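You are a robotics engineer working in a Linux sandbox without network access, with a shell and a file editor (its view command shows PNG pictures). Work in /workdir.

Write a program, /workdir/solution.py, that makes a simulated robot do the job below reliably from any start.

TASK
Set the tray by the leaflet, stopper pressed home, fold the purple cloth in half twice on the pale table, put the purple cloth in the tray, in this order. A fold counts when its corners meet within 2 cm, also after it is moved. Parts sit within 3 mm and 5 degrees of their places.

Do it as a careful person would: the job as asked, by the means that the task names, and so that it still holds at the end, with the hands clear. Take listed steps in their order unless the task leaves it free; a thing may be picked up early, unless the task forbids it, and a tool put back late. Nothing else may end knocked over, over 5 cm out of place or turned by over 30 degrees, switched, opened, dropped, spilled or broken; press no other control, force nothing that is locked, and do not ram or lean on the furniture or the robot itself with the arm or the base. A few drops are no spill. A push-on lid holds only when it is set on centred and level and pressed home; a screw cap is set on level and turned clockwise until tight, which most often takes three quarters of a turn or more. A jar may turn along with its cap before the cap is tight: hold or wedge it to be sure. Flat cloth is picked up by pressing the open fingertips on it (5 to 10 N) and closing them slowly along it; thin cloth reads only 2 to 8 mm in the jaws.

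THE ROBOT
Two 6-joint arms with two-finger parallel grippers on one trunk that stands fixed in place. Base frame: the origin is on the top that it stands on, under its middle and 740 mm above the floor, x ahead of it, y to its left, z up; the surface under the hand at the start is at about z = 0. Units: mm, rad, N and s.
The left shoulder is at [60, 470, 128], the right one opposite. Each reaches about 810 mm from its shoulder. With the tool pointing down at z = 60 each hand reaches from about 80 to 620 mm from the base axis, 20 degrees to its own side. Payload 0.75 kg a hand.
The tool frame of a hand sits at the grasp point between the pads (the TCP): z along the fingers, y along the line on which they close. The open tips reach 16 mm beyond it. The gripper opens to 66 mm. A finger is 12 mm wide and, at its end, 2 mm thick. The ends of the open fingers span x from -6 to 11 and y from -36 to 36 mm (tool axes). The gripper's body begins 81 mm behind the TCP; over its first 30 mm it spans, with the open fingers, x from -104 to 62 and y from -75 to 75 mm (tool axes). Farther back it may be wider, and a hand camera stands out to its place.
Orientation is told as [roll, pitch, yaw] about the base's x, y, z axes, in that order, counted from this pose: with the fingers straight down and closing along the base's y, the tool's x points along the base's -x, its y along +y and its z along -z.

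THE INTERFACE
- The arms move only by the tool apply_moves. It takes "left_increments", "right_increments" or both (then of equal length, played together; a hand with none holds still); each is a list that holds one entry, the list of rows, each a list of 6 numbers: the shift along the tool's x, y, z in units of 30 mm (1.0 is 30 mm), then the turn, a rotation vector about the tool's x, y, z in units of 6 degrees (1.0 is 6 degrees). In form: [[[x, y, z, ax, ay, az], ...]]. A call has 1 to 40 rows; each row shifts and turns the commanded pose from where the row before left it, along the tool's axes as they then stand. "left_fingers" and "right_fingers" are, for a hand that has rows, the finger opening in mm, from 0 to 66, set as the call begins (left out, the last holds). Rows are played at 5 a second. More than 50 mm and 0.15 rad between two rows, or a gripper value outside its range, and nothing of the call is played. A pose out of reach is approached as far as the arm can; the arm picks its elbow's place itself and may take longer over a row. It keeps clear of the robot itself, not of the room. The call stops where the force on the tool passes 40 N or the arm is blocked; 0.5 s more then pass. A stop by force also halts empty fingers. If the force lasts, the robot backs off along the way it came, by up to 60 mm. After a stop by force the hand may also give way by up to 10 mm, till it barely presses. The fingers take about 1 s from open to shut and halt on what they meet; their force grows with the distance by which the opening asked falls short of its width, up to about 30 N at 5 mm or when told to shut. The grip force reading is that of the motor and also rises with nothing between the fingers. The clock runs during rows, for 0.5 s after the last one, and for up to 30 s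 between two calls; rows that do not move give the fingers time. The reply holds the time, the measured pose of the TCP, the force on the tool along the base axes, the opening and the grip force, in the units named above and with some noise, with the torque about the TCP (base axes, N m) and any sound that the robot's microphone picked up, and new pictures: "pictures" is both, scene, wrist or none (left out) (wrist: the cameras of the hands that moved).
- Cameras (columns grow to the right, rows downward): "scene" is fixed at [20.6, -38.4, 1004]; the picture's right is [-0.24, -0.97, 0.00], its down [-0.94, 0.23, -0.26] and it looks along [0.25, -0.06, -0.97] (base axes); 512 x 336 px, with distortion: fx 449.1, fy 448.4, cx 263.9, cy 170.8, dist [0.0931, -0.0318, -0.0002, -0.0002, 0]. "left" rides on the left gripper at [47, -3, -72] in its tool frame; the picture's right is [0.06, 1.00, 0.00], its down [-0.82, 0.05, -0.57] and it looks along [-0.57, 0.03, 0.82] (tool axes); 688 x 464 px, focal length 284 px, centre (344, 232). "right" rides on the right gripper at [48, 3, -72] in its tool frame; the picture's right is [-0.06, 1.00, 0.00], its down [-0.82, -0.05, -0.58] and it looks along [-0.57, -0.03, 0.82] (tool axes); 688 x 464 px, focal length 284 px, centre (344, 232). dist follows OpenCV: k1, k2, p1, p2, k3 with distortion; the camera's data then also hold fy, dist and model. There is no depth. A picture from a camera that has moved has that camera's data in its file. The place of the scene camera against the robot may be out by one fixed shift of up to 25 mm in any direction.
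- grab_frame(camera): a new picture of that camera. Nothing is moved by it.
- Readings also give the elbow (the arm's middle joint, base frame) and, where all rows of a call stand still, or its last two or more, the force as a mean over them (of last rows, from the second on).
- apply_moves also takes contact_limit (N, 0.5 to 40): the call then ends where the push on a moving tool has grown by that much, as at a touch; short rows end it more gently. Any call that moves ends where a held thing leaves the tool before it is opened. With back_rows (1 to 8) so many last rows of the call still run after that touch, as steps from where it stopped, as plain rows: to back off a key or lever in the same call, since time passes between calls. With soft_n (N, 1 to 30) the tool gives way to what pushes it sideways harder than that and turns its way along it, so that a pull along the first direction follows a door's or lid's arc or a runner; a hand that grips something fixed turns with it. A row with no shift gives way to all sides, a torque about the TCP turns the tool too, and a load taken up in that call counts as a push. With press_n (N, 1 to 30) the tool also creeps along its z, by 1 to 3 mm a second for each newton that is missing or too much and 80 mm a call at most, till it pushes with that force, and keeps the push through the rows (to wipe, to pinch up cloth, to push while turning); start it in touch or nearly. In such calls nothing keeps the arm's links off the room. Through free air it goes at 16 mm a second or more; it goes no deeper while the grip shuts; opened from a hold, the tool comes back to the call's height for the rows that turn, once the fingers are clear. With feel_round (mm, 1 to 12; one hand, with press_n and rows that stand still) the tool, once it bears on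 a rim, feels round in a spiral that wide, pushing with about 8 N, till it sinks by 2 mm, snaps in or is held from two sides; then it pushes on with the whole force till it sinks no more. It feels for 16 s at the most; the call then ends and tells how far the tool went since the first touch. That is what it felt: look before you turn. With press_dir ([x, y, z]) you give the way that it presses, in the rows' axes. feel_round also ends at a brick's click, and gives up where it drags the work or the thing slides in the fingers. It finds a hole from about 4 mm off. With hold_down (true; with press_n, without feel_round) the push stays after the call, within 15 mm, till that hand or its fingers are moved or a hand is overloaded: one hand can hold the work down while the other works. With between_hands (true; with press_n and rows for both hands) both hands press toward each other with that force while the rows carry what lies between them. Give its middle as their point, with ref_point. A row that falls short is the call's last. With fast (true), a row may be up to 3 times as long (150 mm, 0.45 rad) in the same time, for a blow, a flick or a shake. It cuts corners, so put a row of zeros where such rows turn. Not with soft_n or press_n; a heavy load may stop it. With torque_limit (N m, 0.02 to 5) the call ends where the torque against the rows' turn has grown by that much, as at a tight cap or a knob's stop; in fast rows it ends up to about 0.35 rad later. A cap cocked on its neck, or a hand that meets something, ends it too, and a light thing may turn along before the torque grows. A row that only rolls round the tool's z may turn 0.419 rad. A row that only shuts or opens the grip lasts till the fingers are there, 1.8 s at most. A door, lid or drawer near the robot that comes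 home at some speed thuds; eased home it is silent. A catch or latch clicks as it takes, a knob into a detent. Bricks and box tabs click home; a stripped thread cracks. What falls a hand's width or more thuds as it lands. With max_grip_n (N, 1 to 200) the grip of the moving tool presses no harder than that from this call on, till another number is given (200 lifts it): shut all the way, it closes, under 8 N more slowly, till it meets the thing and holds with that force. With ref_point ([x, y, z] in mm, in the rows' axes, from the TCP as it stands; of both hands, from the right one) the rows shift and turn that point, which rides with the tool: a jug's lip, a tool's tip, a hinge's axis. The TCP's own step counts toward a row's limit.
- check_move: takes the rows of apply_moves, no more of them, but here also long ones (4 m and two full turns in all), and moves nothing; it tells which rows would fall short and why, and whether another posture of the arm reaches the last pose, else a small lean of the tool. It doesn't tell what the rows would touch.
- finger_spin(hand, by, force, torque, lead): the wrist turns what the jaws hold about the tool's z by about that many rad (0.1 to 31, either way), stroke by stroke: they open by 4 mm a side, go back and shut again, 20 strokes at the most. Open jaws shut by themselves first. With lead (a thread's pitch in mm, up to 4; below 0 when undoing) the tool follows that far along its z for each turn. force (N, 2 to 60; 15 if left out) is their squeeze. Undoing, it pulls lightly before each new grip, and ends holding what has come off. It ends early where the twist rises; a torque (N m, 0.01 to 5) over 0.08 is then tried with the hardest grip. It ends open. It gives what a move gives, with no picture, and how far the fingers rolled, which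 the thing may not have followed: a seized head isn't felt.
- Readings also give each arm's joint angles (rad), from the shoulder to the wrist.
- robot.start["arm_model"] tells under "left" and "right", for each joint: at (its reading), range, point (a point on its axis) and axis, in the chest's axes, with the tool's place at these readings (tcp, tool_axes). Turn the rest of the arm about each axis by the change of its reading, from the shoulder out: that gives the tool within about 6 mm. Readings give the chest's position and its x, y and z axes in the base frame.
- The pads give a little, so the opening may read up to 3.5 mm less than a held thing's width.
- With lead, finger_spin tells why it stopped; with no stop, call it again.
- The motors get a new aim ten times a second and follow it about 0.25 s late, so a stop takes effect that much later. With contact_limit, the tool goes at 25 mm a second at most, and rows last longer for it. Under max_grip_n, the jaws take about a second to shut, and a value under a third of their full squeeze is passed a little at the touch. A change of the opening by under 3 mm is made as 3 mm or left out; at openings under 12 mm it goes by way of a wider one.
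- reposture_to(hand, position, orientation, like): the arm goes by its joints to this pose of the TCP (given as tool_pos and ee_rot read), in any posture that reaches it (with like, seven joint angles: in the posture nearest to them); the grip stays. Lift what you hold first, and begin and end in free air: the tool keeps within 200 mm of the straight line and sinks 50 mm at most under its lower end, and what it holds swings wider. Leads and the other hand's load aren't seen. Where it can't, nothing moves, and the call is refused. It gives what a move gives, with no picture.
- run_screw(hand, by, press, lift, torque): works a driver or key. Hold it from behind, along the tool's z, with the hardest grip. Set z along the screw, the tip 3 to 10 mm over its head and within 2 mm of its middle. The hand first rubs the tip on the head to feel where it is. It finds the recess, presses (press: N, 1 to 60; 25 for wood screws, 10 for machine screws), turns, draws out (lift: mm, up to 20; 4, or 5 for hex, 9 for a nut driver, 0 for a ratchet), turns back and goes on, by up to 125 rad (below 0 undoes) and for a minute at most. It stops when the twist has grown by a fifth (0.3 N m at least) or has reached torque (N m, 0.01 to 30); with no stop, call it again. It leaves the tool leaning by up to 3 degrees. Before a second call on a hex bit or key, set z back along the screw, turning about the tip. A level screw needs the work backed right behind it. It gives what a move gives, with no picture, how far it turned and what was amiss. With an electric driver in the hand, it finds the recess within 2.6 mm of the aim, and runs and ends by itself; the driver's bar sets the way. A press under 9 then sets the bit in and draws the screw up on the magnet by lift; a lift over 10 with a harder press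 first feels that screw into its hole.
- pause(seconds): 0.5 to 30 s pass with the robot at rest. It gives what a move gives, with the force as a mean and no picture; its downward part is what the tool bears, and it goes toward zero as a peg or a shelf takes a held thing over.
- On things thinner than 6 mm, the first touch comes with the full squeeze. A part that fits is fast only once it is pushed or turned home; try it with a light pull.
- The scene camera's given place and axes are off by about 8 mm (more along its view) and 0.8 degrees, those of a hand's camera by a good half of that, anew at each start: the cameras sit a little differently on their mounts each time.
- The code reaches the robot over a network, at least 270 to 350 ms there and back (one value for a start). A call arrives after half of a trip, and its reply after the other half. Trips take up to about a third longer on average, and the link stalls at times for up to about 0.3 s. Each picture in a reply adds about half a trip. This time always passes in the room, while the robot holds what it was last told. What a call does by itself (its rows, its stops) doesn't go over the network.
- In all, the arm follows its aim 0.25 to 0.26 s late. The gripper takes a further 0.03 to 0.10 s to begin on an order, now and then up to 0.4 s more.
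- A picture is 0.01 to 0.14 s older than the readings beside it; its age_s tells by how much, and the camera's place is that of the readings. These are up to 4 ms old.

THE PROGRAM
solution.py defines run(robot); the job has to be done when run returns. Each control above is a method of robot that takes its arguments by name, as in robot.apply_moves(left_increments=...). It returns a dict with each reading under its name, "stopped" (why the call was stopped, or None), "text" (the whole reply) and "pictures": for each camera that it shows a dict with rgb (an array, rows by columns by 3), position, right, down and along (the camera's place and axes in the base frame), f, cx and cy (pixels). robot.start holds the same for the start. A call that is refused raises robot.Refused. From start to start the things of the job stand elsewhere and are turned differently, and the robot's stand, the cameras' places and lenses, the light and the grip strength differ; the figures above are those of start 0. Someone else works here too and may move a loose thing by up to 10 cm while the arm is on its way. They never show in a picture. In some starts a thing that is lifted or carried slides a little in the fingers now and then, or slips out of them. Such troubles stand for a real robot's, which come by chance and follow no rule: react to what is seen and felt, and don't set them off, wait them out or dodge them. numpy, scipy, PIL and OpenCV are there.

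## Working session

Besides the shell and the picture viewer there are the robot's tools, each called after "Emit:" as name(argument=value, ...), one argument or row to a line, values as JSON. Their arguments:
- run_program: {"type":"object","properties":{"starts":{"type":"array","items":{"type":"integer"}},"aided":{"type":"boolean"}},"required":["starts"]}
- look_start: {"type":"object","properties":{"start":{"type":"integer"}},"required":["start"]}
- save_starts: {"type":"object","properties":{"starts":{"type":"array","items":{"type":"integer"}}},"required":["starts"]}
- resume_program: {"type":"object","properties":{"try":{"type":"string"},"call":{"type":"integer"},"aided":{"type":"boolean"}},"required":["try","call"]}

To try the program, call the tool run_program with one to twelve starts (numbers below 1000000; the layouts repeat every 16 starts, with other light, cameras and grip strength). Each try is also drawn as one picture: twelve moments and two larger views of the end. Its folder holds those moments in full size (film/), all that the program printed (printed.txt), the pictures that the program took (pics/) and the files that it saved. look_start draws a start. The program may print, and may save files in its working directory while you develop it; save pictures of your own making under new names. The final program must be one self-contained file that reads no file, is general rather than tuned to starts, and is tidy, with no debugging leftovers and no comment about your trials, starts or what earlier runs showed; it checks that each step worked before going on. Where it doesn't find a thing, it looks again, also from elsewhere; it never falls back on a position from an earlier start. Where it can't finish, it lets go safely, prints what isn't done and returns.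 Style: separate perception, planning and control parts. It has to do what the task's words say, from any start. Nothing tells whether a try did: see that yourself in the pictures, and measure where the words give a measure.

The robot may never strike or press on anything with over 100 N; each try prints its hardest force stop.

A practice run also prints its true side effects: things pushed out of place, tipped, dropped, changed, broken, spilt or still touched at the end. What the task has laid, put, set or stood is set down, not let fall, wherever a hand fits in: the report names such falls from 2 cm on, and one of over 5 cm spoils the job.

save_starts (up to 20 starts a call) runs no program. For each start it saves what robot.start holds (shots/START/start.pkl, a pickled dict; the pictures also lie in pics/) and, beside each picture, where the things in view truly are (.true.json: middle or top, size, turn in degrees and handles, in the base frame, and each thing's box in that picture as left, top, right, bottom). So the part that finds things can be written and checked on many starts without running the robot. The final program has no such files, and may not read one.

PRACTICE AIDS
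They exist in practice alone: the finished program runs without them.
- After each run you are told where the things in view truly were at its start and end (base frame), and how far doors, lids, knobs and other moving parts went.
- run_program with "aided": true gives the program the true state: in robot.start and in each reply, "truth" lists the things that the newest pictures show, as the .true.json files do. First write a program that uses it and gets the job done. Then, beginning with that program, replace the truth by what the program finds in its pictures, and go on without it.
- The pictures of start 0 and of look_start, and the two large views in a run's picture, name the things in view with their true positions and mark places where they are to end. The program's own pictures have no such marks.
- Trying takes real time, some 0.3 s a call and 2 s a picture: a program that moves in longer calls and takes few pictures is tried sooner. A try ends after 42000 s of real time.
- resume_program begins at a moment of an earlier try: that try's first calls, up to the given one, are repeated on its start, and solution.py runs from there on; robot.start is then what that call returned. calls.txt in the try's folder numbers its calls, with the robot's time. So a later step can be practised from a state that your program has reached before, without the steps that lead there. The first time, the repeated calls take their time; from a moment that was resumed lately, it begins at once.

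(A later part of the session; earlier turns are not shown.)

```bash
cd /workdir && cat src/45_cloth_planning.py && cat src/85_dev.py src/86_common.py dev/wrap.py dev/ed.py
```

```text
# =============================================================================
# Planning: the cloth
# =============================================================================

TILT = 0.7          # how far the hands lean when they lay four layers, which a sharp bend would shift
TIP_INSET = 34.0    # of a pinch from the tip that it is to lift
SLOPE = 0.35        # of the ridge that rises behind a lifted pinch
NEAREST = 80.0      # how close the tips of two hands that lean apart can come
SCOOPS = [(19, 0.25), (21, 0.35), (18, 0.15), (22, 0.3)]    # depth and roll of the tries to take the packet


def work_centre(room):
    """The middle of the free stretch of table on which the cloth is spread."""
    centres = lattice([min(275.0, room.leaflet.foot - 195)], np.arange(-140.0, 80.0, 5.0))
    points = at_level(centres[:, None] + lattice(*[np.linspace(-0.5, 0.5, 7) * CLOTH] * 2), 5)
    gaps = np.minimum(room.tray.distance(points), room.board.distance(points) + 10).min(1)
    return centres[np.argmax(np.minimum(gaps, 45) - 0.1 * np.abs(centres[:, 1]))]


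def leaning(room, arm, point, axes):
    """The tool pose with the tips at a point, swung from `axes` no more than reach and room ask."""
    best, best_gap, bearing = None, -np.inf, arm.bearing(point)
    for lean in np.arange(0.0, 1.5, 0.05):
        for toward in (bearing, bearing + np.pi, heading(-point), 0.0)[:4 if 0 < lean < 0.7 else 1]:
            pose = tips_at(point, turn(lean * at(along(toward - np.pi / 2), 0)) @ axes)
            if arm.margin(pose) > 0.11:
                gap = room.clearance(pose.apply(HAND_BODY)).min()
                if gap > 20:
                    return pose
                if gap > best_gap + 2:
                    best, best_gap = pose, gap
    if best_gap < 3:
        raise Setback(f"the {arm.name} hand cannot reach {np.round(point)}")
    return best


def pinch_pose(room, arm, xy, line, prefer=None, roll=0.0):
    """The pose for a pinch at xy with the tool's x along a line, of the two ways round the better.

    Returns it with its yaw.
    """
    prefer = arm.bearing(xy) if prefer is None else prefer
    nearest = prefer + wrap(line - prefer, np.pi)
    level = max(room.level(xy + aside * along(line + np.pi / 2)) for aside in (-22, 0, 22))
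    for yaw in (nearest, nearest - np.pi * np.sign(nearest - arm.bearing(xy))):
        for lean in np.arange(0.0, 0.9, 0.05):
            toward = yaw + np.pi * (np.cos(yaw - arm.bearing(xy)) < 0)
            pose = tips_at(at(xy, level), turn(roll * at(along(line), 0)) @ hand_axes(yaw, lean, toward))
            if (min(arm.margin(pose), arm.margin(pose.shifted(70 * UP))) > 0.1
                    and room.clearance(pose.apply(HAND_BODY)).min() > 10):
                return pose, yaw
    raise Setback(f"the {arm.name} hand cannot pinch at {np.round(xy)}")


def finger_room(room, xy, line, span):
    """The room round both open tips of a pinch: on the table, on the board or in the compartment."""
    feet = xy + np.outer((-0.5, 0, 0.5), span * along(line + np.pi / 2))
    return np.maximum(room.clearance(at_level(feet, 18), board=False), -room.compartment.aside(feet)).min()


@dataclass
class Grip:
    """A place at which the cloth is to be pinched, and the heading from there into it."""
    xy: np.ndarray
    body: float
    at_tip: bool = True

    @property
    def spot(self):
        return self.xy + TIP_INSET * self.at_tip * along(self.body)


def grip_merit(room, arm, grip):
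    """Rates how well a hand gets at a grip: 0 is ideal, None is not possible."""
    gap = finger_room(room, grip.spot, grip.body, 44)
    if gap < 12 + 8 * grip.at_tip:
        return None
    try:
        pose = pinch_pose(room, arm, grip.spot, grip.body)[0]
    except Setback:
        return None
    return min(gap - 30, 0) / 20 - angle_between(pose.R[:, 2], -UP)


def first_grips(room, arms, top, loose):
    """Hands and grips by which cloth in any state can be lifted.

    Those tips come first that stick out most, and that lie in the direction of the `loose` corners.
    """
    middle, depths = work_centre(room), top.sample(top.depth, top.spots)
    tips = [top.tip(along(angle)) for angle in np.radians(np.arange(0, 360, 15))]
    tips = [tip for k, tip in enumerate(tips) if k == 0 or dist(tip, tips[k - 1]) > 12]
    heart, inner = top.spots[np.argmax(depths)], top.spots[depths > min(22, 0.8 * depths.max())]
    grips = [(np.linalg.norm((tip - heart) / (28, 20)) + 3 * unit(tip - heart) @ loose,
              Grip(tip, top.inward(tip, 60))) for tip in tips]
    grips += [(-dist(spot, middle) / 300, Grip(spot, room.tray.yaw + quarter * np.pi / 2, False))
              for spot in inner[::len(inner) // 40 + 1] for quarter in (0, 1)]
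    choices = [(worth, "left" if grip.xy[1] > middle[1] else "right", grip) for worth, grip in grips]
    merits = [grip_merit(room, arms[hand], grip) for _, hand, grip in choices]
    order = sorted((-choices[k][0] - merit, k) for k, merit in enumerate(merits) if merit is not None)
    return [choices[k][1:] for _, k in order]


def corner_grip(top, tip, toward):
    """The grip for a flap's crease on one hem of a corner; the tip itself if that hem is not straight."""
    corner = top.corner(tip)
    way, inward = corner.hem(toward)
    line = corner.point + (FLAP + np.arange(-20, 21, 4))[:, None] * along(way)
    say("hem", top.sample(top.depth, line), top.sample(top.depth, [corner.point]))  #D
    if np.abs(top.sample(top.depth, line)).max() > 8:
        return Grip(tip, top.inward(tip, 60))
    return Grip(corner.point + FLAP * along(way), inward, False)


def crowding(width):
    """How far two hands that face each other have to lean back, to work so close together."""
    return 0.4 * (width < 240)


def laying_path(start, end, length, height, brush=45):
    """Points for laying down what hangs `length` below the tips, from `start` to `end`.

    The hem is brushed along the table first, so that it trails and does not curl under.
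    """
    way = end - start
    first = min(1 - (length - brush - height + 12) / np.linalg.norm(way), 0.5)
    shares = [0, *np.linspace(first, 1, 6)]
    heights = [length + 8, *np.linspace(length - brush, height, 6)]
    return [at(start, length + 30)] + [at(start + share * way, z) for share, z in zip(shares, heights)]


def sweeping_path(start, end, length, height):
    """Like a laying path, but arched, so that a curled hem is dragged open from its first touch on."""
    drops = np.array([0, 0.06, 0.14, 0.24, 0.4, 0.6, 0.8, 1])
    return [at(start, length + 30)] + [at(end + (1 - drop) ** 2.6 * (start - end), length + drop * (height - length))
                                       for drop in drops]


def tilting(way, angle):
    """The turn that leans a hand toward the way in which it lays, so that its fingers trail."""
    return turn(angle * at(along(way + np.pi / 2), 0))


@dataclass
class Station:
    """A place on the way of a crease that both hands hold."""
    middle: np.ndarray
    across: float       # heading from the right hand to the left
    tilt: np.ndarray

    def tips(self, side, width):
        return self.middle + at(side * width / 2 * along(self.across), 0)


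@dataclass
class Drape:
    """Both hands lift a crease by its ends, and lay what hangs from it down along a path."""
    path: list
    across: float
    loose: tuple                # the direction in which single corners come to lie
    tilt: float = 0.0
    turning: tuple = (6, 12)    # the stations on the way up between which the crease is turned

    @property
    def way(self):
        return heading((self.path[-1] - self.path[0])[:2])

    def stations(self, middle, across):
        """The stations on the way up from where the crease lies, and those on the way down."""
        lays = self.path[1:] + [self.path[-1] + at(18 * along(self.way), -2)]
        summit = at(middle, self.path[0][2] + 15)
        lifts = [*np.linspace(at(middle, 70), summit, 6, endpoint=False), *np.linspace(summit, self.path[0], 7)]
        headings = across + ramp(np.arange(len(lifts)), *self.turning) * wrap(self.across - across)
        return ([Station(point, turned, np.eye(3)) for point, turned in zip(lifts, headings)],
                [Station(point, self.across, tilting(self.way, self.tilt * (k > 0)))
                 for k, point in enumerate(lays)])


def closed_side(room):
    """The side toward which the first fold is laid."""
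    return "left" if work_centre(room)[1] > -25 else "right"


def plan_drape(room, folds, way):
    """How the cloth is laid that is to have so many folds.

    Open, it is laid ahead (way 1) or back (-1); with one fold to one side, and with two ahead.
    """
    centre, side = work_centre(room), SIDE[closed_side(room)]
    if folds == 0:
        start = np.array([85 if way > 0 else min(centre[0] + 190, room.leaflet.foot - 45), centre[1]])
        path = sweeping_path(start, centre + (100 * way, 0), CLOTH - 42, 8)
        return Drape(path, np.pi / 2, (-way, 0), turning=(1, 6))
    if folds == 1:
        path = sweeping_path(centre - (0, 80 * side), centre + (0, 90 * side), CLOTH / 2 - 10, 8)
        return Drape(path, np.pi * (side < 0), (0, -side))
    path = laying_path(centre - (150, 0), centre + (20, 0), CLOTH / 2 - 17, 12, 28)
    return Drape(path, np.pi / 2, (-1, -side), TILT)


def crease_ends(room, top, sheet, folds, laid):
    """Where the hands pinch the crease that gives so many folds; for none, that of a flap."""
    ahead = laid * ((FLAP, CLOTH / 2, sheet.size[0] / 2)[folds] - sheet.size[0] / 2)
    ends = {}
    for hand, side in SIDE.items():
        outward = along(sheet.yaw + side * np.pi / 2)
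        inset = 10 if folds < 2 else 6 if hand == closed_side(room) else 23
        ends[hand] = top.edge(sheet.point(ahead, 0), outward) - inset * outward
    show_top(top, "Tends", list(ends.values()))  #D
    return ends


def crease_poses(room, arms, ends):
    """Poses for pinching both ends of a crease. Hands that are close together lean apart."""
    poses = {}
    for hand, xy in ends.items():
        inward = heading(ends[OTHER[hand]] - xy)
        if dist(*ends.values()) > 235:
            poses[hand] = pinch_pose(room, arms[hand], xy, inward, inward)[0]
        else:
            twist = wrap(inward + np.pi - arms[hand].bearing(xy - (45, 0)))
            yaw = inward + np.pi - twist + np.clip(twist, -2.85, 2.85)
            poses[hand] = tips_at(at(xy, 0), hand_axes(yaw, 0.35, yaw + np.pi))
    return poses


def sloping(poses, high):
    """The poses at the ends of a crease when one end has been lifted, as though all were one piece."""
    top, foot = (poses[hand].apply(TIPS) for hand in (high, OTHER[high]))
    slope, lifted = tilting(heading(foot - top), SLOPE), top + dist(top, foot) * np.sin(SLOPE) * UP
    return {hand: Pose(lifted + slope @ (pose.p - top), slope @ pose.R) for hand, pose in poses.items()}


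def check_room(room, pose, opening):
    if room.clearance(pose.apply(finger_points(opening))).min() < 1:
        say("NOTE", "no room")  #D
        raise Setback("there is no room for the fingers")


def stroking_poses(room, arm, corner, gap):
    """Poses by opening: one finger tip pins the cloth behind a turned-over corner, the other skims outward."""
    outward, poses = corner.bisector + np.pi, {}
    pin = at(corner.point - max(gap + 40, 2 * gap + 18) * along(outward), 0)
    axes = pinch_pose(room, arm, pin[:2], outward + np.pi / 2)[0].R
    for opening in (16, 30, 42, 54, FULL_OPEN):
        slope = tilting(outward, -3 / opening)
        poses[opening] = tips_at(pin + slope @ at(opening / 2 * along(outward), 0), slope @ axes)
    check_room(room, poses[FULL_OPEN], FULL_OPEN)
    return poses


def bending_poses(room, arm, corner, tip):
    """Poses to take a standing corner by its faces, bend it back over the hanging cloth, and lay it down.

    A sharp bend sets in the cloth. It is undone only by bending well past flat.
    """
    outward = corner.bisector + np.pi
    foot = at(tip[:2] - np.clip(16 - tip[2], 0, 8) * along(outward), max(tip[2] - 11, 3))
    axes = pinch_pose(room, arm, foot[:2], outward + np.pi / 2)[0].R
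    poses = [leaning(room, arm, foot + at(out * along(outward), up), tilting(outward, tilt) @ axes)
             for out, up, tilt in ((0, 0, 0), (-10, 25, 0.4), (-68, 80, 1.2), (-15, 35, 0.7), (2, 2, 0.55))]
    check_room(room, poses[0], 36)
    check_room(room, poses[-1], 12)
    return poses


def open_corners(room, sheet):
    """The far and the near corner at the open side of the cloth that is folded once."""
    side = -SIDE[closed_side(room)]
    return [Corner(sheet.point(end * sheet.size[0] / 2, side * sheet.size[1] / 2),
                   sheet.yaw + np.arctan2(-side, -end)) for end in (1, -1)]


def pressing_pose(room, arm, corner, inset):
    """The pose in which both finger tips bear on the short hem behind such a corner."""
    way, inward = corner.hem(SIDE[closed_side(room)] * np.pi / 2)
    return pinch_pose(room, arm, corner.point + inset * along(way) + 12 * along(inward), inward)[0]


def scoop_poses(axes, edge, outward, depth, roll):
    """Poses by opening: one finger tip stays `depth` within an edge, the other sweeps in along the table."""
    pin, way = at(edge - depth * along(outward), -0.5), at(np.cos(roll) * along(outward), np.sin(roll))
    return {opening: tips_at(pin + opening / 2 * way, axes)
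            for opening in (depth + 9, depth + 3, depth - 3, 6)}


def stowing_path(room, start, way):
    """Points for drawing the packet by its last fold over the rim, and the headings that it takes on."""
    box = room.compartment
    ends = [start, start + 70 * along(way), box.point(-220, 0), box.point(-24, 0)]
    shares = np.linspace(0, 1, 14)[1:, None]
    curve = sum(weight * shares ** k * (1 - shares) ** (3 - k) * end
                for k, (weight, end) in enumerate(zip((1, 3, 3, 1), ends)))
    path = [at(xy, min(25 + 15 * k, 65)) for k, xy in enumerate(curve)]
    path += [at(box.point(26, 0), 30), at(box.point(52, 0), TRAY_FLOOR + 7)]
    tail, ways = start - 75 * along(way), []
    for point in path:
        ways.append(heading(point[:2] - tail))
        tail = point[:2] - 75 * along(ways[-1])
    return path, np.array(ways)


import pickle, os, time, sys
DEV = dict(until=2700, again=0, n=0, views=[], log=[])
def keep(view, tag=""):
    DEV["n"] += 1
    name = f"d{DEV['n']:03d}_{tag}_{view.hand}"
    cv2.imwrite(name + ".png", view.rgb[:, :, ::-1])
    d = {k: getattr(view, k) for k in ("hand", "f", "centre", "q", "opening", "cast")}; d["camera"] = (view.camera.p, view.camera.R); d["tool"] = (view.tool.p, view.tool.R)
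    d["name"] = name; d["truth"] = DEV.get("truth"); d["clock"] = DEV.get("clock")
    DEV["views"].append(d)
    pickle.dump(DEV["views"], open("views.pkl", "wb"))
    return view
class Spy:
    def __init__(s, robot): s.r = robot; s.start = robot.start; s.Refused = robot.Refused; s.note(robot.start); s.n = 0
    def note(s, r):
        if r.get("truth"): DEV["truth"] = {**(DEV.get("truth") or {}), **{t["name"]: t for t in r["truth"]}}
        if "clock" in r: DEV["clock"] = r["clock"]
    def __getattr__(s, k):
        f = getattr(s.r, k)
        def g(*a, **kw):
            r = f(*a, **kw); s.note(r); DEV["log"].append((k, kw, {a_: b for a_, b in r.items() if a_ not in ("pictures", "text")})); s.n += 1; DEV["calls"] = s.n
            if r.get("stopped") or "out of reach" in r["text"]: say("  [stop]", r.get("stopped"), [l for l in r["text"].split("\n") if "out of reach" in l])
            for l in r["text"].split("\n"):
                if "sound" in l or "heard" in l: say("  [snd]", l)
            return r
        return g
np.set_printoptions(precision=1, suppress=True, linewidth=200)
def fmt(x):
    if isinstance(x, (tuple, list)): return "(" + " ".join(map(fmt, x)) + ")"
    if isinstance(x, (float, np.floating)): return f"{x:.3g}"
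    if isinstance(x, np.ndarray): return "[" + " ".join(f"{v:.1f}" if abs(v) < 30 else f"{v:.0f}" for v in x.ravel()) + "]"
    return str(x)
def say(*a):
    open("log.txt", "a").write(f"{DEV.get('calls')} t={DEV.get('clock') or 0:.0f} " + " ".join(map(fmt, a)) + "\n")
    if DEV.get("echo"): print(" ".join(map(fmt, a)))


def dump(): pickle.dump(DEV["log"], open("log.pkl", "wb"))
def save_cal(rig, name): pickle.dump({h: (a.offsets, a.mount.p, a.mount.R, a.nominal_mount.p, a.nominal_mount.R) for h, a in rig.arms.items()}, open(name, "wb"))
def load_cal(rig, name):
    for h, (o, p, R, p0, R0) in pickle.load(open(name, "rb")).items(): rig.arms[h].offsets, rig.arms[h].mount = o, Pose(p, R)
def scene(rig, tag=""):
    DEV["n"] += 1
    cv2.imwrite(f"d{DEV['n']:03d}_{tag}_scene.png", rig.robot.grab_frame(camera="scene")["pictures"]["scene"]["rgb"][:, :, ::-1])
def corners(): return np.array(DEV["truth"]["purple cloth"]["own_corners"])
def spread():
    t = (DEV.get("truth") or {}).get("purple cloth")
    if not t: return ""
    c = corners(); d = sorted(dist(c[i], c[j]) for i in range(4) for j in range(i))
    return "TRUE pairs %.0f %.0f max %.0f" % (d[0], d[1], d[-1])
def cl():
    t = (DEV.get("truth") or {}).get("purple cloth")
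    return t and "cloth " + " ".join("(%d %d %d)" % tuple(c) for c in t['own_corners']) + f" open {t['lies_open']} top {t['top_z']:.0f}"


def resumed(robot, cal):
    real = robot.start
    robot.start = pickle.load(open("/workdir/shots/0/start.pkl", "rb"))
    rig = Rig(robot); load_cal(rig, f"/workdir/runs/{cal}/cal.pkl")
    rig.reply = real if "left_tool_pos" in real else robot.pause(seconds=0.5)
    for a in rig.arms.values(): a.read(rig.reply); a.rebase(None, None); a.goal = a.pose
    return rig
NAMES = {"flask": "teal flask", "stopper": "cork stopper", "bowl": "dipping bowl"}
def show(p):
    if p is None: return "None"
    t = (DEV.get("truth") or {}).get(NAMES.get(p.shape.name))
    return f"{p.shape.name} {fmt(p.centre)} tilt {np.degrees(p.tilt):.0f} sup {p.support:.2f}" + (f" | err {fmt(p.centre - t['centre'])} {t['tilt']}" if t else "")
def room_state(crew):
    r = crew.room
    return dict(leaflet=(r.leaflet.foot, r.leaflet.slant), tray=(r.tray.size, r.tray.centre, r.tray.yaw), board=(r.board.size, r.board.centre, r.board.yaw), shirt=r.shirt.tree.data, parts={s.name: (p.centre, p.axis, p.support) for s, p in r.parts.items()})
def resumed_crew(robot, run):
    crew = Crew.__new__(Crew); crew.rig = resumed(robot, run); crew.arms = crew.rig.arms; d = pickle.load(open(f"/workdir/runs/{run}/room.pkl", "rb"))
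    shirt = Heap.__new__(Heap); shirt.tree = cKDTree(d["shirt"])
    crew.room = Room(Leaflet(*d["leaflet"]), Slab(*d["tray"]), Slab(*d["board"]), shirt, None, {s: Part(s, *d["parts"][s.name]) for s in [*SEATS, *RINGS]})
    return crew
def show_top(top, tag="top", marks=(), box=(40, 560, -420, 330)):
    im = top.rgb[:, :, ::-1].copy()
    for p in (top.outline - top.CORNER).astype(int): im[p[0], p[1]] = (0, 255, 255)
    x0, x1, y0, y1 = box; y0 = max(y0, -520)
    im = np.ascontiguousarray(im[x0:x1, int(y0 - top.CORNER[1]):int(y1 - top.CORNER[1])][::-1, ::-1])
    px = lambda c: (int(y1 - 1 - c[1]), int(x1 - 1 - c[0]))
    if DEV.get("truth") and "purple cloth" in DEV["truth"]:
        for k, c in enumerate(corners()):
            cv2.circle(im, px(c), 2, (0, 255, 0), -1); cv2.putText(im, f"{k}", px(c + [3, -3, 0]), 0, .45, (0, 255, 0), 1)
    for m in marks: cv2.drawMarker(im, px(m), (0, 0, 255), cv2.MARKER_TILTED_CROSS, 8)
    for x in range(100, 600, 100): cv2.putText(im, str(x), (0, x1 - x + 4), 0, .35, (0, 255, 255), 1)
    for y in range(-400, 400, 100): cv2.putText(im, str(y), (y1 - y - 12, 10), 0, .35, (0, 255, 255), 1)
    DEV["n"] += 1; cv2.imwrite(f"d{DEV['n']:03d}_{tag}.png", im)

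def true_tip(corner):
    if not (DEV.get("truth") or {}).get("purple cloth"): return ""
    c = corners(); t = c[np.argmin(np.linalg.norm(c[:, :2] - corner.point, axis=1))]
    return np.array([*((t[:2] - corner.point) @ along(corner.bisector + np.array([np.pi, np.pi / 2])).T), t[2]])
_run = run
def run(robot):
    import traceback
    try: _run(robot)
    except Exception as e:
        open("trace.txt", "w").write(traceback.format_exc()); print("EXC", repr(e), [f.name + ":" + str(f.lineno) for f in traceback.extract_tb(e.__traceback__)][2:])
def sub(path, a, b):
    s=open(path).read(); assert s.count(a)==1,(path,a,s.count(a)); open(path,'w').write(s.replace(a,b))
def cut(path, a, b, new):
    s=open(path).read(); i=s.index(a); j=s.index(b,i); open(path,'w').write(s[:i]+new+s[j:])
SEE,PLAN,WORK,CTRL,CREW,TRAY=['/workdir/src/'+f+'.py' for f in '30_cloth_seeing 45_cloth_planning 75_cloth_work 60_control 65_crew 70_tray_work'.split()]
```

```bash
cd /workdir && cat dev/lib.py | head -120; cat dev/dry.py; cat dev/fc.py; for k in 181 187; do tail -n 8 runs/106_start$k/log.txt; tail -n 3 runs/106_start$k/calls.txt; tail -n 5 runs/106_start$k/printed.txt; done; dmesg 2>/dev/null | tail -5; cat /sys/fs/cgroup/memory.events 2>/dev/null; cat /sys/fs/cgroup/memory.max 2>/dev/null
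```

```text
import glob, pickle, sys
exec("".join(open(f).read() for f in sorted(glob.glob('/workdir/src/[0-8]*.py'))))
def load_views(run):
    out = []
    for d in pickle.load(open(f'/workdir/runs/{run}/views.pkl', 'rb')):
        v = View(d['hand'], cv2.imread(f"/workdir/runs/{run}/{d['name']}.png")[:, :, ::-1].copy(), d['f'], d['centre'], Pose(*d['camera']), Pose(*d['tool']), d['q'], d['opening'], d.get('cast', (0., 0.)))
        v.name, v.truth, v.clock = d['name'], d['truth'], d['clock']; out.append(v)
    return out
def circle3(c, r, z, n=40): return np.array([[c[0] + r * np.cos(a), c[1] + r * np.sin(a), z] for a in np.linspace(0, 6.283, n)])
def rect3(t, z, key='centre'):
    a = np.radians(t['yaw']); u, w = along(a) * t['size'][0] / 2, along(a + np.pi / 2) * t['size'][1] / 2; c = np.array(t[key][:2])
    return np.array([at(c + i * u + j * w, z) for i, j in ((1, 1), (1, -1), (-1, -1), (-1, 1), (1, 1))])
def draw(v, curves, S=2, gamma=0.8, colour=(0, 255, 0)):
    im = (255 * (cv2.resize(v.rgb[:, :, ::-1], None, fx=S, fy=S, interpolation=cv2.INTER_CUBIC) / 255.) ** gamma).astype(np.uint8)
    for c in curves:
        p = (v.project(c) + .5) * S - .5
        if len(p) == 1: cv2.circle(im, tuple(np.round(p[0]).astype(int)), 2, colour, -1)
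        else: cv2.polylines(im, [np.round(p * 16).astype(np.int32)], False, colour, 1, cv2.LINE_AA, 4)
    return im
def recal(run):
    """views of a run, with poses from a fresh calibration on its survey"""
    st = pickle.load(open("/workdir/shots/0/start.pkl", "rb")); arms = {h: Arm(h, st) for h in HANDS}; vs = load_views(run); f = f"/workdir/runs/{run}/recal.pkl"
    if not os.path.exists(f):
        sv = [v for v in vs if "survey" in v.name]
        cal = Calibration(sv, {h: a.chain for h, a in arms.items()}, {h: [v.tool.inverse() @ v.camera for v in sv if v.hand == h][0] for h in HANDS}); cal.solve()
        pickle.dump(({h: (cal.result(h)[0], cal.result(h)[1].p, cal.result(h)[1].R) for h in HANDS}, cal.points), open(f, "wb"))
    c, pts = pickle.load(open(f, "rb"))
    for v in vs: v.tool = arms[v.hand].chain.forward(v.q + c[v.hand][0]); v.camera = v.tool @ Pose(*c[v.hand][1:])
    return vs, pts
def crop(v, P, half=45, S=5, curves=(), gamma=0.8):
    im = np.pad(draw(v, curves, S, gamma), ((half * S,) * 2, (half * S,) * 2, (0, 0))); c = np.clip(v.project(P), 0, (687, 463)).astype(int) * S
    return im[c[1]:c[1] + 2 * half * S, c[0]:c[0] + 2 * half * S]
def sheet(ims, cols, name="v/a.png"):
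    ims = list(ims) + [0 * ims[0]] * (-len(ims) % cols); cv2.imwrite("/workdir/" + name, np.vstack([np.hstack(ims[i:i + cols]) for i in range(0, len(ims), cols)]))
class Mock:
    """kinematic stand-in: follows rows exactly, shows the start pictures"""
    class Refused(Exception): pass
    def __init__(s, k=0):
        s.start = pickle.load(open(f"/workdir/shots/{k}/start.pkl", "rb")); s.arms = {h: Arm(h, s.start) for h in HANDS}; s.state = dict(s.start, text="", stopped=None)
        s.cmd = {h: a.chain.forward(a.command) for h, a in s.arms.items()}; s.rows = 0
    def apply_moves(s, **kw):
        for h, a in s.arms.items():
            for r in kw.get(h + "_increments", [[]])[0]:
                r = np.array(r); assert np.linalg.norm(r[:3]) * 30 <= 50 and np.linalg.norm(r[3:]) * np.radians(6) <= .15
                s.cmd[h] = s.cmd[h] @ Pose(r[:3] * 30, turn(r[3:] * np.radians(6))); s.rows += 1
                q = a.chain.inverse(s.cmd[h]); sag, fr = a.lag(q); a.q = np.clip(a.q, q - sag - fr, q - sag + fr)
            p = a.chain.forward(a.q); s.state[h + "_tool_pos"] = p.p; s.state[h + "_ee_rot"] = Rotation.from_matrix(p.R @ TOOL_DOWN).as_euler("xyz")
            s.state[h + "_joint angles"] = np.insert(a.q, 2, 0); s.state[h + "_opening"] = max(2.4, kw.get(h + "_fingers", s.state[h + "_opening"]))
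        return dict(s.state)
    def grab_frame(s, camera): return dict(s.state)
    def pause(s, seconds): return dict(s.state)
exec(open('/workdir/dev/lib.py').read())
import json, traceback
os.chdir('/tmp')
def keep(v, tag=""): return v
quiet = len(sys.argv) > 2
_say = say; DEV['echo'] = 1
def say(*a):
    if not quiet or a[0] == "plan" and a[1] in sys.argv[2]: _say(*a)
def truth(k):
    T = {}
    for c in ("scene", "left", "right"):
        for t in json.load(open(f'/workdir/shots/{k}/pics/000_{c}.true.json'))["things"]: T[t["name"]] = t
    return T
def fake_heap(t, h):
    H = Heap.__new__(Heap); c = np.array(t["corners"])[:, :2]; g = lattice(np.arange(0, 700, 8.), np.arange(-400, 700, 8.))
    d = np.array([cv2.pointPolygonTest(c.astype(np.float32), tuple(map(float, p)), True) for p in g]); H.base = g[d > 0]
    H.tree = cKDTree(np.concatenate([at_level(g[(d > 0) & (10 + 1.3 * d > z)], z) for z in np.arange(3., h, 8)])); return H
def fake_crew(k):
    T = truth(k); crew = Crew(Mock(k)); L = T["leaflet"]; sl = -np.tan(np.radians(L["yaw"] + 90))
    room = crew.room = Room(Leaflet(L["centre"][0] - 96 - sl * L["centre"][1], sl))
    t = T["compress tray"]; room.tray = Slab((300, 210, 22), np.array(t["centre"][:2]), np.radians(t["yaw"]))
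    if "small board" in T: t = T["small board"]; room.board = Slab((120, 220, 8), np.array(t["centre"][:2]), np.radians(t["yaw"]))
    room.cloth = fake_heap(T["purple cloth"], 80)
    if "yellow t-shirt" in T: room.shirt = fake_heap(T["yellow t-shirt"], 125)
    for s, pl in RINGS.items(): room.parts[s] = Part.resting(s, room.tray.point(*pl), 8); room.parts[s].support = .7
    for s in SEATS:
        t = T.get(NAMES[s.name]); 
        if t: a = np.radians(t["tilt"]); room.parts[s] = Part(s, np.array(t["centre"]), at(np.sin(a) * along(np.radians(t["yaw"])), np.cos(a)), .7)
    return crew, T
if __name__ == "__main__":
    def refit(views, part, reach=8): return replace(part, support=.7)
    refit_upright = refit
    def held_part(view, guess): return replace(guess, support=.7)
    TrayWork.note_parts = TrayWork.note_part = TrayWork.look_again = lambda *a, **k: None
    _take = TrayWork.take
    def take(s, hand, part, grasp):
        m = s.rig.robot; m.width = grasp.width - 1.5; return _take(s, hand, part, grasp)
    TrayWork.take = take
    _pd = Crew.press_down; Crew.press_down = lambda s, h, p, lag, d=0: _pd(s, h, p.shifted(2.3 * UP), lag, 0) * 0
    _am = Mock.apply_moves
    def am(s, **kw):
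        for h in HANDS:
            if kw.get(h + "_fingers") == 0: kw[h + "_fingers"] = getattr(s, "width", 2)
        return _am(s, **kw)
    Mock.apply_moves = am
    for k in eval(sys.argv[1]):
        crew, T = fake_crew(k); print("== layout", k); t0 = time.time()
        try:
            for p in SURVEY + SECOND_SURVEY + SURVEY[:1]:
                crew.look_round([p])
                for a in crew.arms.values():
                    g = crew.room.clearance(a.pose.apply(hand_points(66))).min()
                    if g < 15: print("survey gap", p, g)
            w = TrayWork(crew, []); crew.map_room = lambda v: None
            def mc(part): print("  move cloth"); crew.room.cloth = fake_heap(dict(corners=[[300, -50, 0], [400, -50, 0], [400, -150, 0], [300, -150, 0]]), 60)
            w.set_tray(mc); w.confirm()
            print("  ok rows", crew.rig.robot.rows, "t %.0f" % (time.time() - t0))
        except Exception as e: print("  EXC", repr(e), [f.name + ":" + str(f.lineno) for f in traceback.extract_tb(e.__traceback__)][1:])
exec(open('/workdir/dev/lib.py').read())
import re
ims=[]
for run,call in (('106_start180',240),('106_start184',276),('106_start180',442),('106_start179',783),('106_start184',353),('106_start184',433),('106_start184',644),('106_start184',738)):
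    t=[float(l.split()[1][2:]) for l in open(f'/workdir/runs/{run}/log.txt') if l.startswith(f'{call} ') and 'HEIGHT' in l][0]
    d=[d for d in pickle.load(open(f'/workdir/runs/{run}/views.pkl','rb')) if 'look' in d['name'] and d['clock']<t+.6][-1]
    v=View(d['hand'], cv2.imread(f"/workdir/runs/{run}/{d['name']}.png")[:, :, ::-1].copy(), d['f'], d['centre'], Pose(*d['camera']), Pose(*d['tool']), d['q'], d['opening'], d['cast'])
    c=np.array(d['truth']['purple cloth']['own_corners']); c=c[np.argsort(-c[:,0])[:2]]
    im=crop(v,c.mean(0),60,3).copy(); cv2.putText(im,f'{run[-3:]}@{call} z{c[:,2].astype(int)}',(5,20),0,.6,(255,255,255),2); ims.append(im)
for f in sorted(glob.glob('/workdir/runs/106_start182/d*_check_right.png'))[-1:]:
    n=int(f.split('/d')[-1][:3])
    for k in (0,1,2): ims.append(cv2.resize(cv2.imread(glob.glob(f'/workdir/runs/106_start182/d{n+k:03d}_*')[0])[:,112:576],(360,360)))
sheet(ims,4)
143 t=354 held [0.1 -0.5 0.3] [-0.8 -0.0 0.0] 0.575
149 t=363 rim 6 [0.8 -0.8 5.9] 4
150 t=364 lowered [2.8 -0.9 0.8] [2.3 -0.1 17.9] 23.3
151 t=364 pressedlook [0.6 0.3 -1.6] 0.528
152 t=366   [snd] heard: snap
156 t=373 check stopper [365 -523 80] tilt 0 sup 0.73 | err [-2.6 -0.1 -0.5] 0 [0.4 0.3 2.5]
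156 t=373 plan bowl (right -0.0871 57.5 False 0.785 [0.0 -0.0 -1.0] [275 -489 29.0] 0)
157 t=379 seen right bowl [464 -65 38] tilt 42 sup 0.10 | err [-2.9 -66 16.8] 0 last 0.228
173 435.0 s apply_moves
174 439.0 s apply_moves
175 441.5 s apply_moves
107 t=266 gripped [-0.6 -0.4 0.4] 23.2 27.1
108 t=267 held [0.3 0.3 -0.6] [-0.4 0.0 0.0] 0.502
110 t=272 held [-0.7 -0.1 1.6] [0.4 -0.0 -0.0] 0.606
112 t=276 lowered [0.0 0.4 0.1] [0.1 0.3 13.6] 23.2
113 t=276 pressedlook [0.2 -0.2 -0.1] 0.621
119 t=286 check stopper [150 41 11.2] tilt 0 sup 0.58 | err [5.9 -6.4 0.2] 0 [-220 491 -69]
119 t=286 plan stopper (right -0.57 25 False 1.31 [0.0 0.0 -1.0] [370 -450 80] 0)
123 t=305 seen right stopper [150 44 12.8] tilt 0 sup 0.40 | err [-64 -35 1.8] 0 last 0.089
139 360.7 s apply_moves
140 364.7 s apply_moves
141 367.2 s apply_moves
```

```bash
cd /workdir && cat src/25_parts_seeing.py
```

```text
# =============================================================================
# Perception: the round parts, the tray, the board and the leaflet
# =============================================================================

TABLE_AREA = (30.0, 600.0, -600.0, 440.0)       # x from, x to, y from, y to
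BOARD_TOP = TRAY_FLOOR = 8.0


def ramp(value, low, high):
    return np.clip((value - low) / (high - low), 0, 1)


def tealness(view):
    return ramp(view.tints[0], -0.05, -0.25) * ramp(view.tints[2], 20, 40)


def whiteness(view):
    red, blue, light = view.tints
    tint = np.hypot(red - 0.02, blue + 0.02)
    return ramp(tint, 0.22, 0.08) * ramp(light, 50, 110)


def corkness(view):
    red, blue, light = view.tints
    warmth = np.log(light * (1 - np.exp(np.minimum(blue - red, 0))) + 15) - 1.5 * np.clip(blue, -0.7, 0)
    sunlit = ramp(light, 235, 252) * ramp(light - cv2.blur(light, (61, 61)), 0, 40) * (blue < -0.1)
    return np.maximum(ramp(warmth - cv2.blur(warmth, (91, 91)), -0.2, 0.7) * ramp(red, 0.05, 0.15), 0.7 * sunlit)


def brassness(view):
    return ramp(view.tints[1], -0.35, -0.7)


@dataclass(frozen=True, eq=False)
class Shape:
    """A body of revolution: its outline and its sharp edges as (height, radius)."""
    name: str
    profile: tuple
    circles: tuple
    likeness: object
    side_tilts: tuple = (np.pi / 2,)    # tilts of the axis when it lies on its side

    @property
    def height(self):
        return self.profile[-1][0]

    @property
    def radius(self):
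        return max(r for _, r in self.profile)

    def radius_at(self, heights):
        return np.interp(heights, *np.transpose(self.profile), left=-1, right=-1)

    def edge_points(self, eye):
        """The points and tangents of all edges that show from `eye`, in the shape's own axes."""
        angles = np.linspace(0, 2 * np.pi, 32, endpoint=False)
        points = [at_level(r * along(angles), h) for h, r in self.circles]
        tangents = [at_level(along(angles + np.pi / 2), 0)] * len(self.circles)
        h = np.arange(1.5, self.height, 3.0)
        r, slope = self.radius_at(h), self.radius_at(h + 0.5) - self.radius_at(h - 0.5)
        cosine = (r + slope * (eye[2] - h)) / max(np.hypot(*eye[:2]), 1e-3)
        shows = np.abs(cosine) < 0.98
        for side in (-1, 1):
            outward = along(heading(eye) + side * np.arccos(cosine[shows]))
            points.append(np.c_[outward * r[shows, None], h[shows]])
            tangents.append(at_level(outward * slope[shows, None], 1))
        points, tangents = np.concatenate(points), unit(np.concatenate(tangents))
        sight = points + np.array([2, 5, 9, 14, 20, 28, 40])[:, None, None] * unit(eye - points)
        hidden = np.hypot(sight[..., 0], sight[..., 1]) < self.radius_at(sight[..., 2]) - 0.4
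        return points[~hidden.any(0)], tangents[~hidden.any(0)]


FLASK = Shape("flask", ((0, 17), (2, 18), (46, 18), (52, 16.5), (57, 13), (59, 10.5), (72, 10.5)),
              ((0.5, 17.5), (72, 10.5), (72, 6.7)), tealness)
STOPPER = Shape("stopper", ((0, 6), (10, 6.5), (10.1, 12.5), (20.5, 12.5), (22, 11.2)),
                ((0, 6), (10.1, 12.5), (20.5, 12.5), (22, 11.2)), corkness, (np.pi / 2, 1.0))
BOWL = Shape("bowl", ((0, 22), (7, 22), (12, 25.5), (22, 28), (42, 29)),
             ((0, 22), (42, 29.1), (42, 26.3)), whiteness, (1.45,))
SMALL_RING = Shape("small ring", ((0, 22.4), (10, 22.4)), ((10, 22.4), (10, 19.0)), brassness)
LARGE_RING = Shape("large ring", ((0, 26.3), (7, 26.3)), ((7, 26.3), (7, 23.0)), brassness)
RINGS = {SMALL_RING: (102, 55), LARGE_RING: (102, -42)}      # places in the tray's own axes
SEATS = {FLASK: SMALL_RING, STOPPER: FLASK, BOWL: LARGE_RING}


@dataclass
class Part:
    """A shape at a place; `support` tells how well the pictures bear that out (0 to 1)."""
    shape: Shape
    centre: np.ndarray
    axis: np.ndarray = field(default_factory=UP.copy)
    support: float = 0.0

    @classmethod
    def resting(cls, shape, xy, level, axis=UP):
        part = cls(shape, at(xy, 0), np.array(axis, float))
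        return part.moved(Pose(UP * (level - part.lowest), np.eye(3)))

    def point(self, height):
        return self.centre + (height - self.shape.height / 2) * self.axis

    @property
    def foot(self):
        return self.point(0)

    @property
    def top(self):
        return self.point(self.shape.height)

    @property
    def lowest(self):
        return self.surface()[:, 2].min()

    @property
    def tilt(self):
        return angle_between(self.axis, UP)

    @property
    def frame(self):
        return Pose(self.foot, swing(UP, self.axis))

    def moved(self, pose):
        return Part(self.shape, pose.apply(self.centre), pose.R @ self.axis, self.support)

    def settled(self):
        """The part as it can be: not sunk into the table, and plumb if it stands on its head."""
        part = replace(self, axis=-UP) if self.tilt > 2.9 else self
        return replace(part, centre=part.centre - min(part.lowest, 0) * UP)

    def surface(self):
        angles = np.linspace(0, 2 * np.pi, 12, endpoint=False)
        return self.frame.apply(np.concatenate([at_level(r * along(angles), h)
                                                for h, r in self.shape.profile]))

    def distance(self, points):
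        """Roughly how far points are from the part's surface."""
        local = self.frame.inverse().apply(points)
        height = np.clip(local[..., 2], 0, self.shape.height)
        aside = np.hypot(local[..., 0], local[..., 1]) - self.shape.radius_at(height)
        beyond = np.abs(local[..., 2] - height)
        return np.where(aside > 0, np.hypot(aside, beyond), np.where(beyond > 0, beyond, aside))


def nearest_views(views, point, count=4):
    weights = np.array([view.value_at(view.clear, point[None])[1][0] for view in views])
    return [views[k] for k in np.argsort(-weights)[:count] if weights[k] > 0]


def edge_rater(views, part, blur=0.0):
    """A function that rates small moves (shift and turn) of a part by the edges in the views."""
    frame, sightings = part.frame, []
    for view in views:
        points, tangents = part.shape.edge_points(frame.inverse().apply(view.camera.p))
        points, tangents = frame.apply(points), tangents @ frame.R.T
        weights = view.value_at(view.clear, points)[1]
        tx, ty = unit(view.project(points + tangents) - view.project(points)).T
        edges = cv2.GaussianBlur(view.edges, (0, 0), blur) if blur else view.edges
        sightings.append((view, edges, points, np.c_[ty * ty, -2 * tx * ty, tx * tx], weights))
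    total = sum(sighting[-1].sum() for sighting in sightings) + 5

    def rate(moves):
        score = np.zeros(len(moves))
        for view, edges, points, across, weights in sightings:
            moved = points + moves[:, None, :3] + np.cross(moves[:, None, 3:], points - part.centre)
            strength = np.sqrt(np.maximum((sample(edges, view.project(moved)) * across).sum(-1), 0))
            score += strength / (strength + 0.08) @ weights
        return score / total

    return rate


def fit_part(views, part, freedom, reach=2.0):
    """Fits a part to the views' edges. It may move along the rows of `freedom` (shift, turn)."""
    for blur, step in ((1.5, reach / 2), (0.0, 0.4)):
        rate = edge_rater(views, part, blur)
        amounts, support = climb(lambda rows: rate(rows @ freedom), np.zeros(len(freedom)),
                                 [step] * len(freedom), 3)
        move = amounts @ freedom
        part = Part(part.shape, part.centre + move[:3], turn(move[3:]) @ part.axis, support)
    return part


def free_moves(part):
    """All five ways in which a round part can move, each scaled to about 1 mm."""
    return np.vstack([np.eye(6)[:3], np.c_[np.zeros((2, 3)), part.frame.R[:, :2].T / 28]])


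LEVEL_MOVES = np.eye(6)[:2]


def best_shift(views, part, reach):
    """The part, shifted sideways to where the edges fit it best."""
    steps = np.arange(-reach, reach + 0.1, 2.0)
    moves = np.pad(lattice(steps, steps), ((0, 0), (0, 4)))
    scores = edge_rater(views, part, 1.0 if reach > 8 else 0.0)(moves)
    return Part(part.shape, part.centre + moves[np.argmax(scores), :3], part.axis, scores.max())


def refit_upright(views, part, reach=8):
    """A part that stands in a known seat, fitted anew: it can only have shifted sideways."""
    fits = [fit_part(views, best_shift(views, Part(part.shape, part.centre + rise * UP), reach),
                     LEVEL_MOVES) for rise in (-3, -1.5, 0, 1.5, 3)]
    part = max(fits, key=lambda fit: fit.support)
    if part.shape not in RINGS:
        part.support *= ramp(colour_match(views, part), 0.0, 0.4)
    return part


def refit(views, part, reach=8):
    """A part that is known to be near a place, fitted anew. One that stands is set plumb."""
    guesses = [part] + [replace(part, axis=-part.axis)] * (part.tilt > 1)
    part = max((fit_part(views, best_shift(views, guess, reach), free_moves(guess), 3.0)
                for guess in guesses), key=lambda fit: fit.support)
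    plumb = fit_part(views, Part(part.shape, part.centre), np.eye(6)[:3], 1.5)
    doubtful = 0.35 if part.shape is STOPPER and part.foot[2] < 5 else 0.16
    if part.tilt < 0.05 or part.tilt < doubtful and plumb.support > part.support - 0.05:
        part = plumb
    part.support *= ramp(colour_match(views, part), 0.0, 0.4)
    return part.settled()


def held_part(view, guess):
    """A part in the fingers, in tool axes, from that hand's picture. It may have slid from the guess."""
    x, y, z = view.tool.R.T
    part = guess.moved(view.tool)
    freedom = np.array([[*x, 0, 0, 0], [*z, 0, 0, 0], [*y / 2, 0, 0, 0], [0, 0, 0, *y / 28]])
    best = fit_part([view], part, freedom, 4.0)
    if best.support < (0.48 if part.shape is STOPPER else 0.58):
        slides = lattice(np.linspace(-0.16, 0.16, 17), np.linspace(-0.12, 0.36, 25)) * part.shape.height
        shifts, slid = slides @ freedom[:2], []
        for tilt in np.linspace(-0.6, 0.6, 13):
            tilted = replace(part, axis=turn(tilt * y) @ part.axis)
            scores = edge_rater([view], tilted, 1.5)(shifts)
            slid.append(replace(tilted, centre=part.centre + shifts[np.argmax(scores), :3], support=scores.max()))
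        slid = [fit_part([view], guess, freedom) for guess in sorted(slid, key=lambda fit: fit.support)[-3:]]
        best = max(slid + [best], key=lambda fit: fit.support + 0.07 * (fit is best))
    return best.moved(view.tool.inverse())


def colour_spots(views, shape, room):
    """The places where the views agree on a patch of the shape's colour, and how well."""
    xs, ys = np.arange(*TABLE_AREA[:2], 5.0), np.arange(*TABLE_AREA[2:], 5.0)
    images = [shape.likeness(view) for view in views]
    best = np.zeros((len(xs), len(ys)))
    around = (shape.radius / 5 + shape.height / 11) * along(np.linspace(0, 2 * np.pi, 12, endpoint=False))
    for z in (0.6 * shape.radius, shape.height - 4, shape.height + 6):
        points = at_level(lattice(xs, ys), z)
        votes = vote(views, images, points).reshape(best.shape)
        filled = ndimage.grey_closing(votes, 3)
        filled, votes = (cv2.GaussianBlur(image, (0, 0), shape.radius / 15) for image in (filled, votes))
        surround = np.max([ndimage.shift(votes, step, order=1, mode="nearest") for step in around], 0)
        best = np.maximum(best, (filled - surround) * room.may_hold(points).reshape(best.shape))
    peaks = np.argwhere((best == ndimage.maximum_filter(best, 7)) & (best > 0.02))
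    return [(np.array([xs[i], ys[j]]), best[i, j] / best.max()) for i, j in peaks]


def colour_match(views, part):
    """How well the views show the part's colour at its place. Glare tells neither for nor against."""
    heights = np.linspace(0.5, 0.85, 12) * part.shape.height
    inside = np.c_[0.6 * part.shape.radius_at(heights)[:, None] * along(2.4 * np.arange(12)), heights]
    images = [np.maximum(part.shape.likeness(view), 0.5 * ramp(view.tints[2], 240, 254)) for view in views]
    return float(vote(views, images, part.frame.apply(inside)).mean())


def fit_any_way(views, shape, spot, level):
    """The best fit of a part near a spot: standing, lying or upside down."""
    def merit(part):
        return part.support * (1.05 if part.tilt < 0.4 else 1)

    axes = [UP, -UP] + [at(np.sin(tilt) * along(angle), np.cos(tilt)) for tilt in shape.side_tilts
                        for angle in np.linspace(0, 2 * np.pi, 20, endpoint=False)]
    guesses = [best_shift(views, Part.resting(shape, spot, level + rise, axis), 10 + shape.height / 6)
               for axis, rise in [(UP, 4), (UP, 9 - 1.5 * level)] + [(axis, 1) for axis in axes]]
    fits = [fit_part(views, guess, free_moves(guess), 3.0)
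            for guess in [max(guesses[:3], key=merit)] + sorted(guesses[3:], key=merit)[-4:]]
    for part in fits:
        part.support *= ramp(colour_match(views, part), 0.0, 0.4) * ramp(part.lowest, -12, -3)
    return max(fits, key=merit).settled()


def find_part(views, shape, room, ghosts=(), last=None):
    """The likeliest part of a shape on the table, or None.

    `ghosts` are places found empty, and `last` is where a hand has last had the part.
    """
    spots = [(spot, 0.7 + 0.3 * strength + (0 if last is None else 0.4 * ramp(dist(spot, last), 250, 80)))
             for spot, strength in colour_spots(views, shape, room) + [(last, 0.5)] * (last is not None)
             if all(dist(spot, ghost[:2]) > 20 for ghost in ghosts)]
    best, best_merit = None, 0.0
    for spot, weight in sorted(spots, key=lambda spot: -spot[1])[:8]:
        if best_merit > 0.72 * weight:
            break
        part = fit_any_way(nearest_views(views, at(spot, shape.radius)), shape, spot, room.level(spot))
        if part.support * weight > best_merit and all(dist(part.centre, ghost) > 25 for ghost in ghosts):
            best, best_merit = part, part.support * weight
    return best


@dataclass
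class Slab:
    """A flat rectangular thing on the table."""
    size: tuple
    centre: np.ndarray
    yaw: float
    support: float = 0.0

    def point(self, u, v):
        return self.centre + u * along(self.yaw) + v * along(self.yaw + np.pi / 2)

    def local(self, points):
        return (points[..., :2] - self.centre) @ along(self.yaw + np.array([0, np.pi / 2])).T

    def aside(self, points):
        """The distance of points from the slab, seen from above; negative within it."""
        beyond = np.abs(self.local(points)) - np.array(self.size[:2]) / 2
        return np.linalg.norm(np.maximum(beyond, 0), axis=-1) + np.minimum(beyond.max(-1), 0)

    def distance(self, points):
        aside, above = self.aside(points), points[..., 2] - self.size[2]
        return np.where((aside > 0) & (above > 0), np.hypot(aside, above), np.maximum(aside, above))


def find_slab(views, size, centre, reach, yaws):
    """A rectangle of dark wood on the pale table, near `centre`."""
    half = np.array(size[:2]) / 2
    normals = np.repeat([(1, 0), (-1, 0), (0, 1), (0, -1)], 8, axis=0)
    border = (normals + normals[:, ::-1] * np.tile(np.linspace(-0.9, 0.9, 8), 4)[:, None]) * half
    xs, ys = (np.arange(c - reach - 200, c + reach + 200, 2.0) for c in centre)
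    darkness = [2 * view.tints[0] - np.log(view.tints[2]) for view in views]
    grid = at_level(lattice(xs, ys), 0.8 * size[2])
    steps = []
    for view, image in zip(views, darkness):
        value, weight = view.value_at(image, grid)
        steps.append(np.dstack([value, weight]).reshape(len(xs), len(ys), 2))

    def score(rows, gap):
        cos, sin = np.cos(rows[:, 2, None]), np.sin(rows[:, 2, None])
        total, weights = 0.0, 3.0
        pairs = [np.stack([rows[:, 1, None] + sin * u + cos * v - ys[0],
                           rows[:, 0, None] + cos * u - sin * v - xs[0]], -1) / 2
                 for u, v in ((border - gap * normals).T, (border + gap * normals).T)]
        for image in steps:
            inside, outside = sample(image, pairs[0]), sample(image, pairs[1])
            weight = np.minimum(inside[..., 1], outside[..., 1])
            total += (np.tanh((inside[..., 0] - outside[..., 0]) / 0.4) * weight).sum(1)
            weights += weight.sum(1)
        return total / weights

    shifts = np.arange(-reach, reach + 1, 10.0)
    rows = lattice(centre[0] + shifts, centre[1] + shifts, yaws)
    best = rows[np.argmax(score(rows, 12))]
    for gap in (7, 3):
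        best, support = climb(lambda rows: score(rows, gap), best, [gap / 2, gap / 2, gap / 300], 3)
    return Slab(size, best[:2], best[2], support)


def find_tray(views):
    """The tray, with its first axis toward the end that holds the rings, and the rings."""
    tray = find_slab(views, (300, 210, 22), (320, -365), 130, np.radians(np.arange(-135, -44, 5)))
    rings = {shape: Part.resting(shape, tray.point(*place), TRAY_FLOOR) for shape, place in RINGS.items()}
    seen = [refit_upright(nearest_views(views, ring.centre), ring, 10) for ring in rings.values()]
    shifts = [ring.centre - rings[ring.shape].centre for ring in seen if ring.support > 0.55]
    shift = np.mean(shifts, axis=0)[:2] if shifts else np.zeros(2)
    tray.centre = tray.centre + shift
    return tray, {shape: Part(shape, ring.centre + at(shift, 0)) for shape, ring in rings.items()}


def find_board(views):
    return find_slab(views, (120, 220, 8), (300, 240), 110, np.radians(np.arange(-180, 0, 6)))


@dataclass
class Leaflet:
    """The face of the leaflet's stand, taken as a leaning wall that is well wider than it."""
    foot: float
    slant: float
    SLOPE = 0.555

    @classmethod
    def through(cls, points):
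        points = points[(points[:, 2] > 15) & (points[:, 2] < 270) & (np.abs(points[:, 1]) < 330)]
        rows = lattice(np.arange(420.0, 600.0, 2.0), np.arange(-0.25, 0.25, 0.01))
        gaps = (points[:, 0] - cls.SLOPE * points[:, 2]) - rows[:, :1] - rows[:, 1:] * points[:, 1]
        votes = np.exp(-(gaps / 4) ** 2).sum(1)
        return cls(*rows[np.argmax(votes)]) if votes.max() > 12 else None

    def distance(self, points):
        y = np.clip(points[..., 1], -345, 215)
        face = self.foot + self.slant * y + self.SLOPE * points[..., 2]
        before, beside = (face - points[..., 0]) / np.hypot(1, self.SLOPE), np.abs(points[..., 1] - y)
        return np.where(beside > 0, np.hypot(np.maximum(before, 0), beside), before)
```

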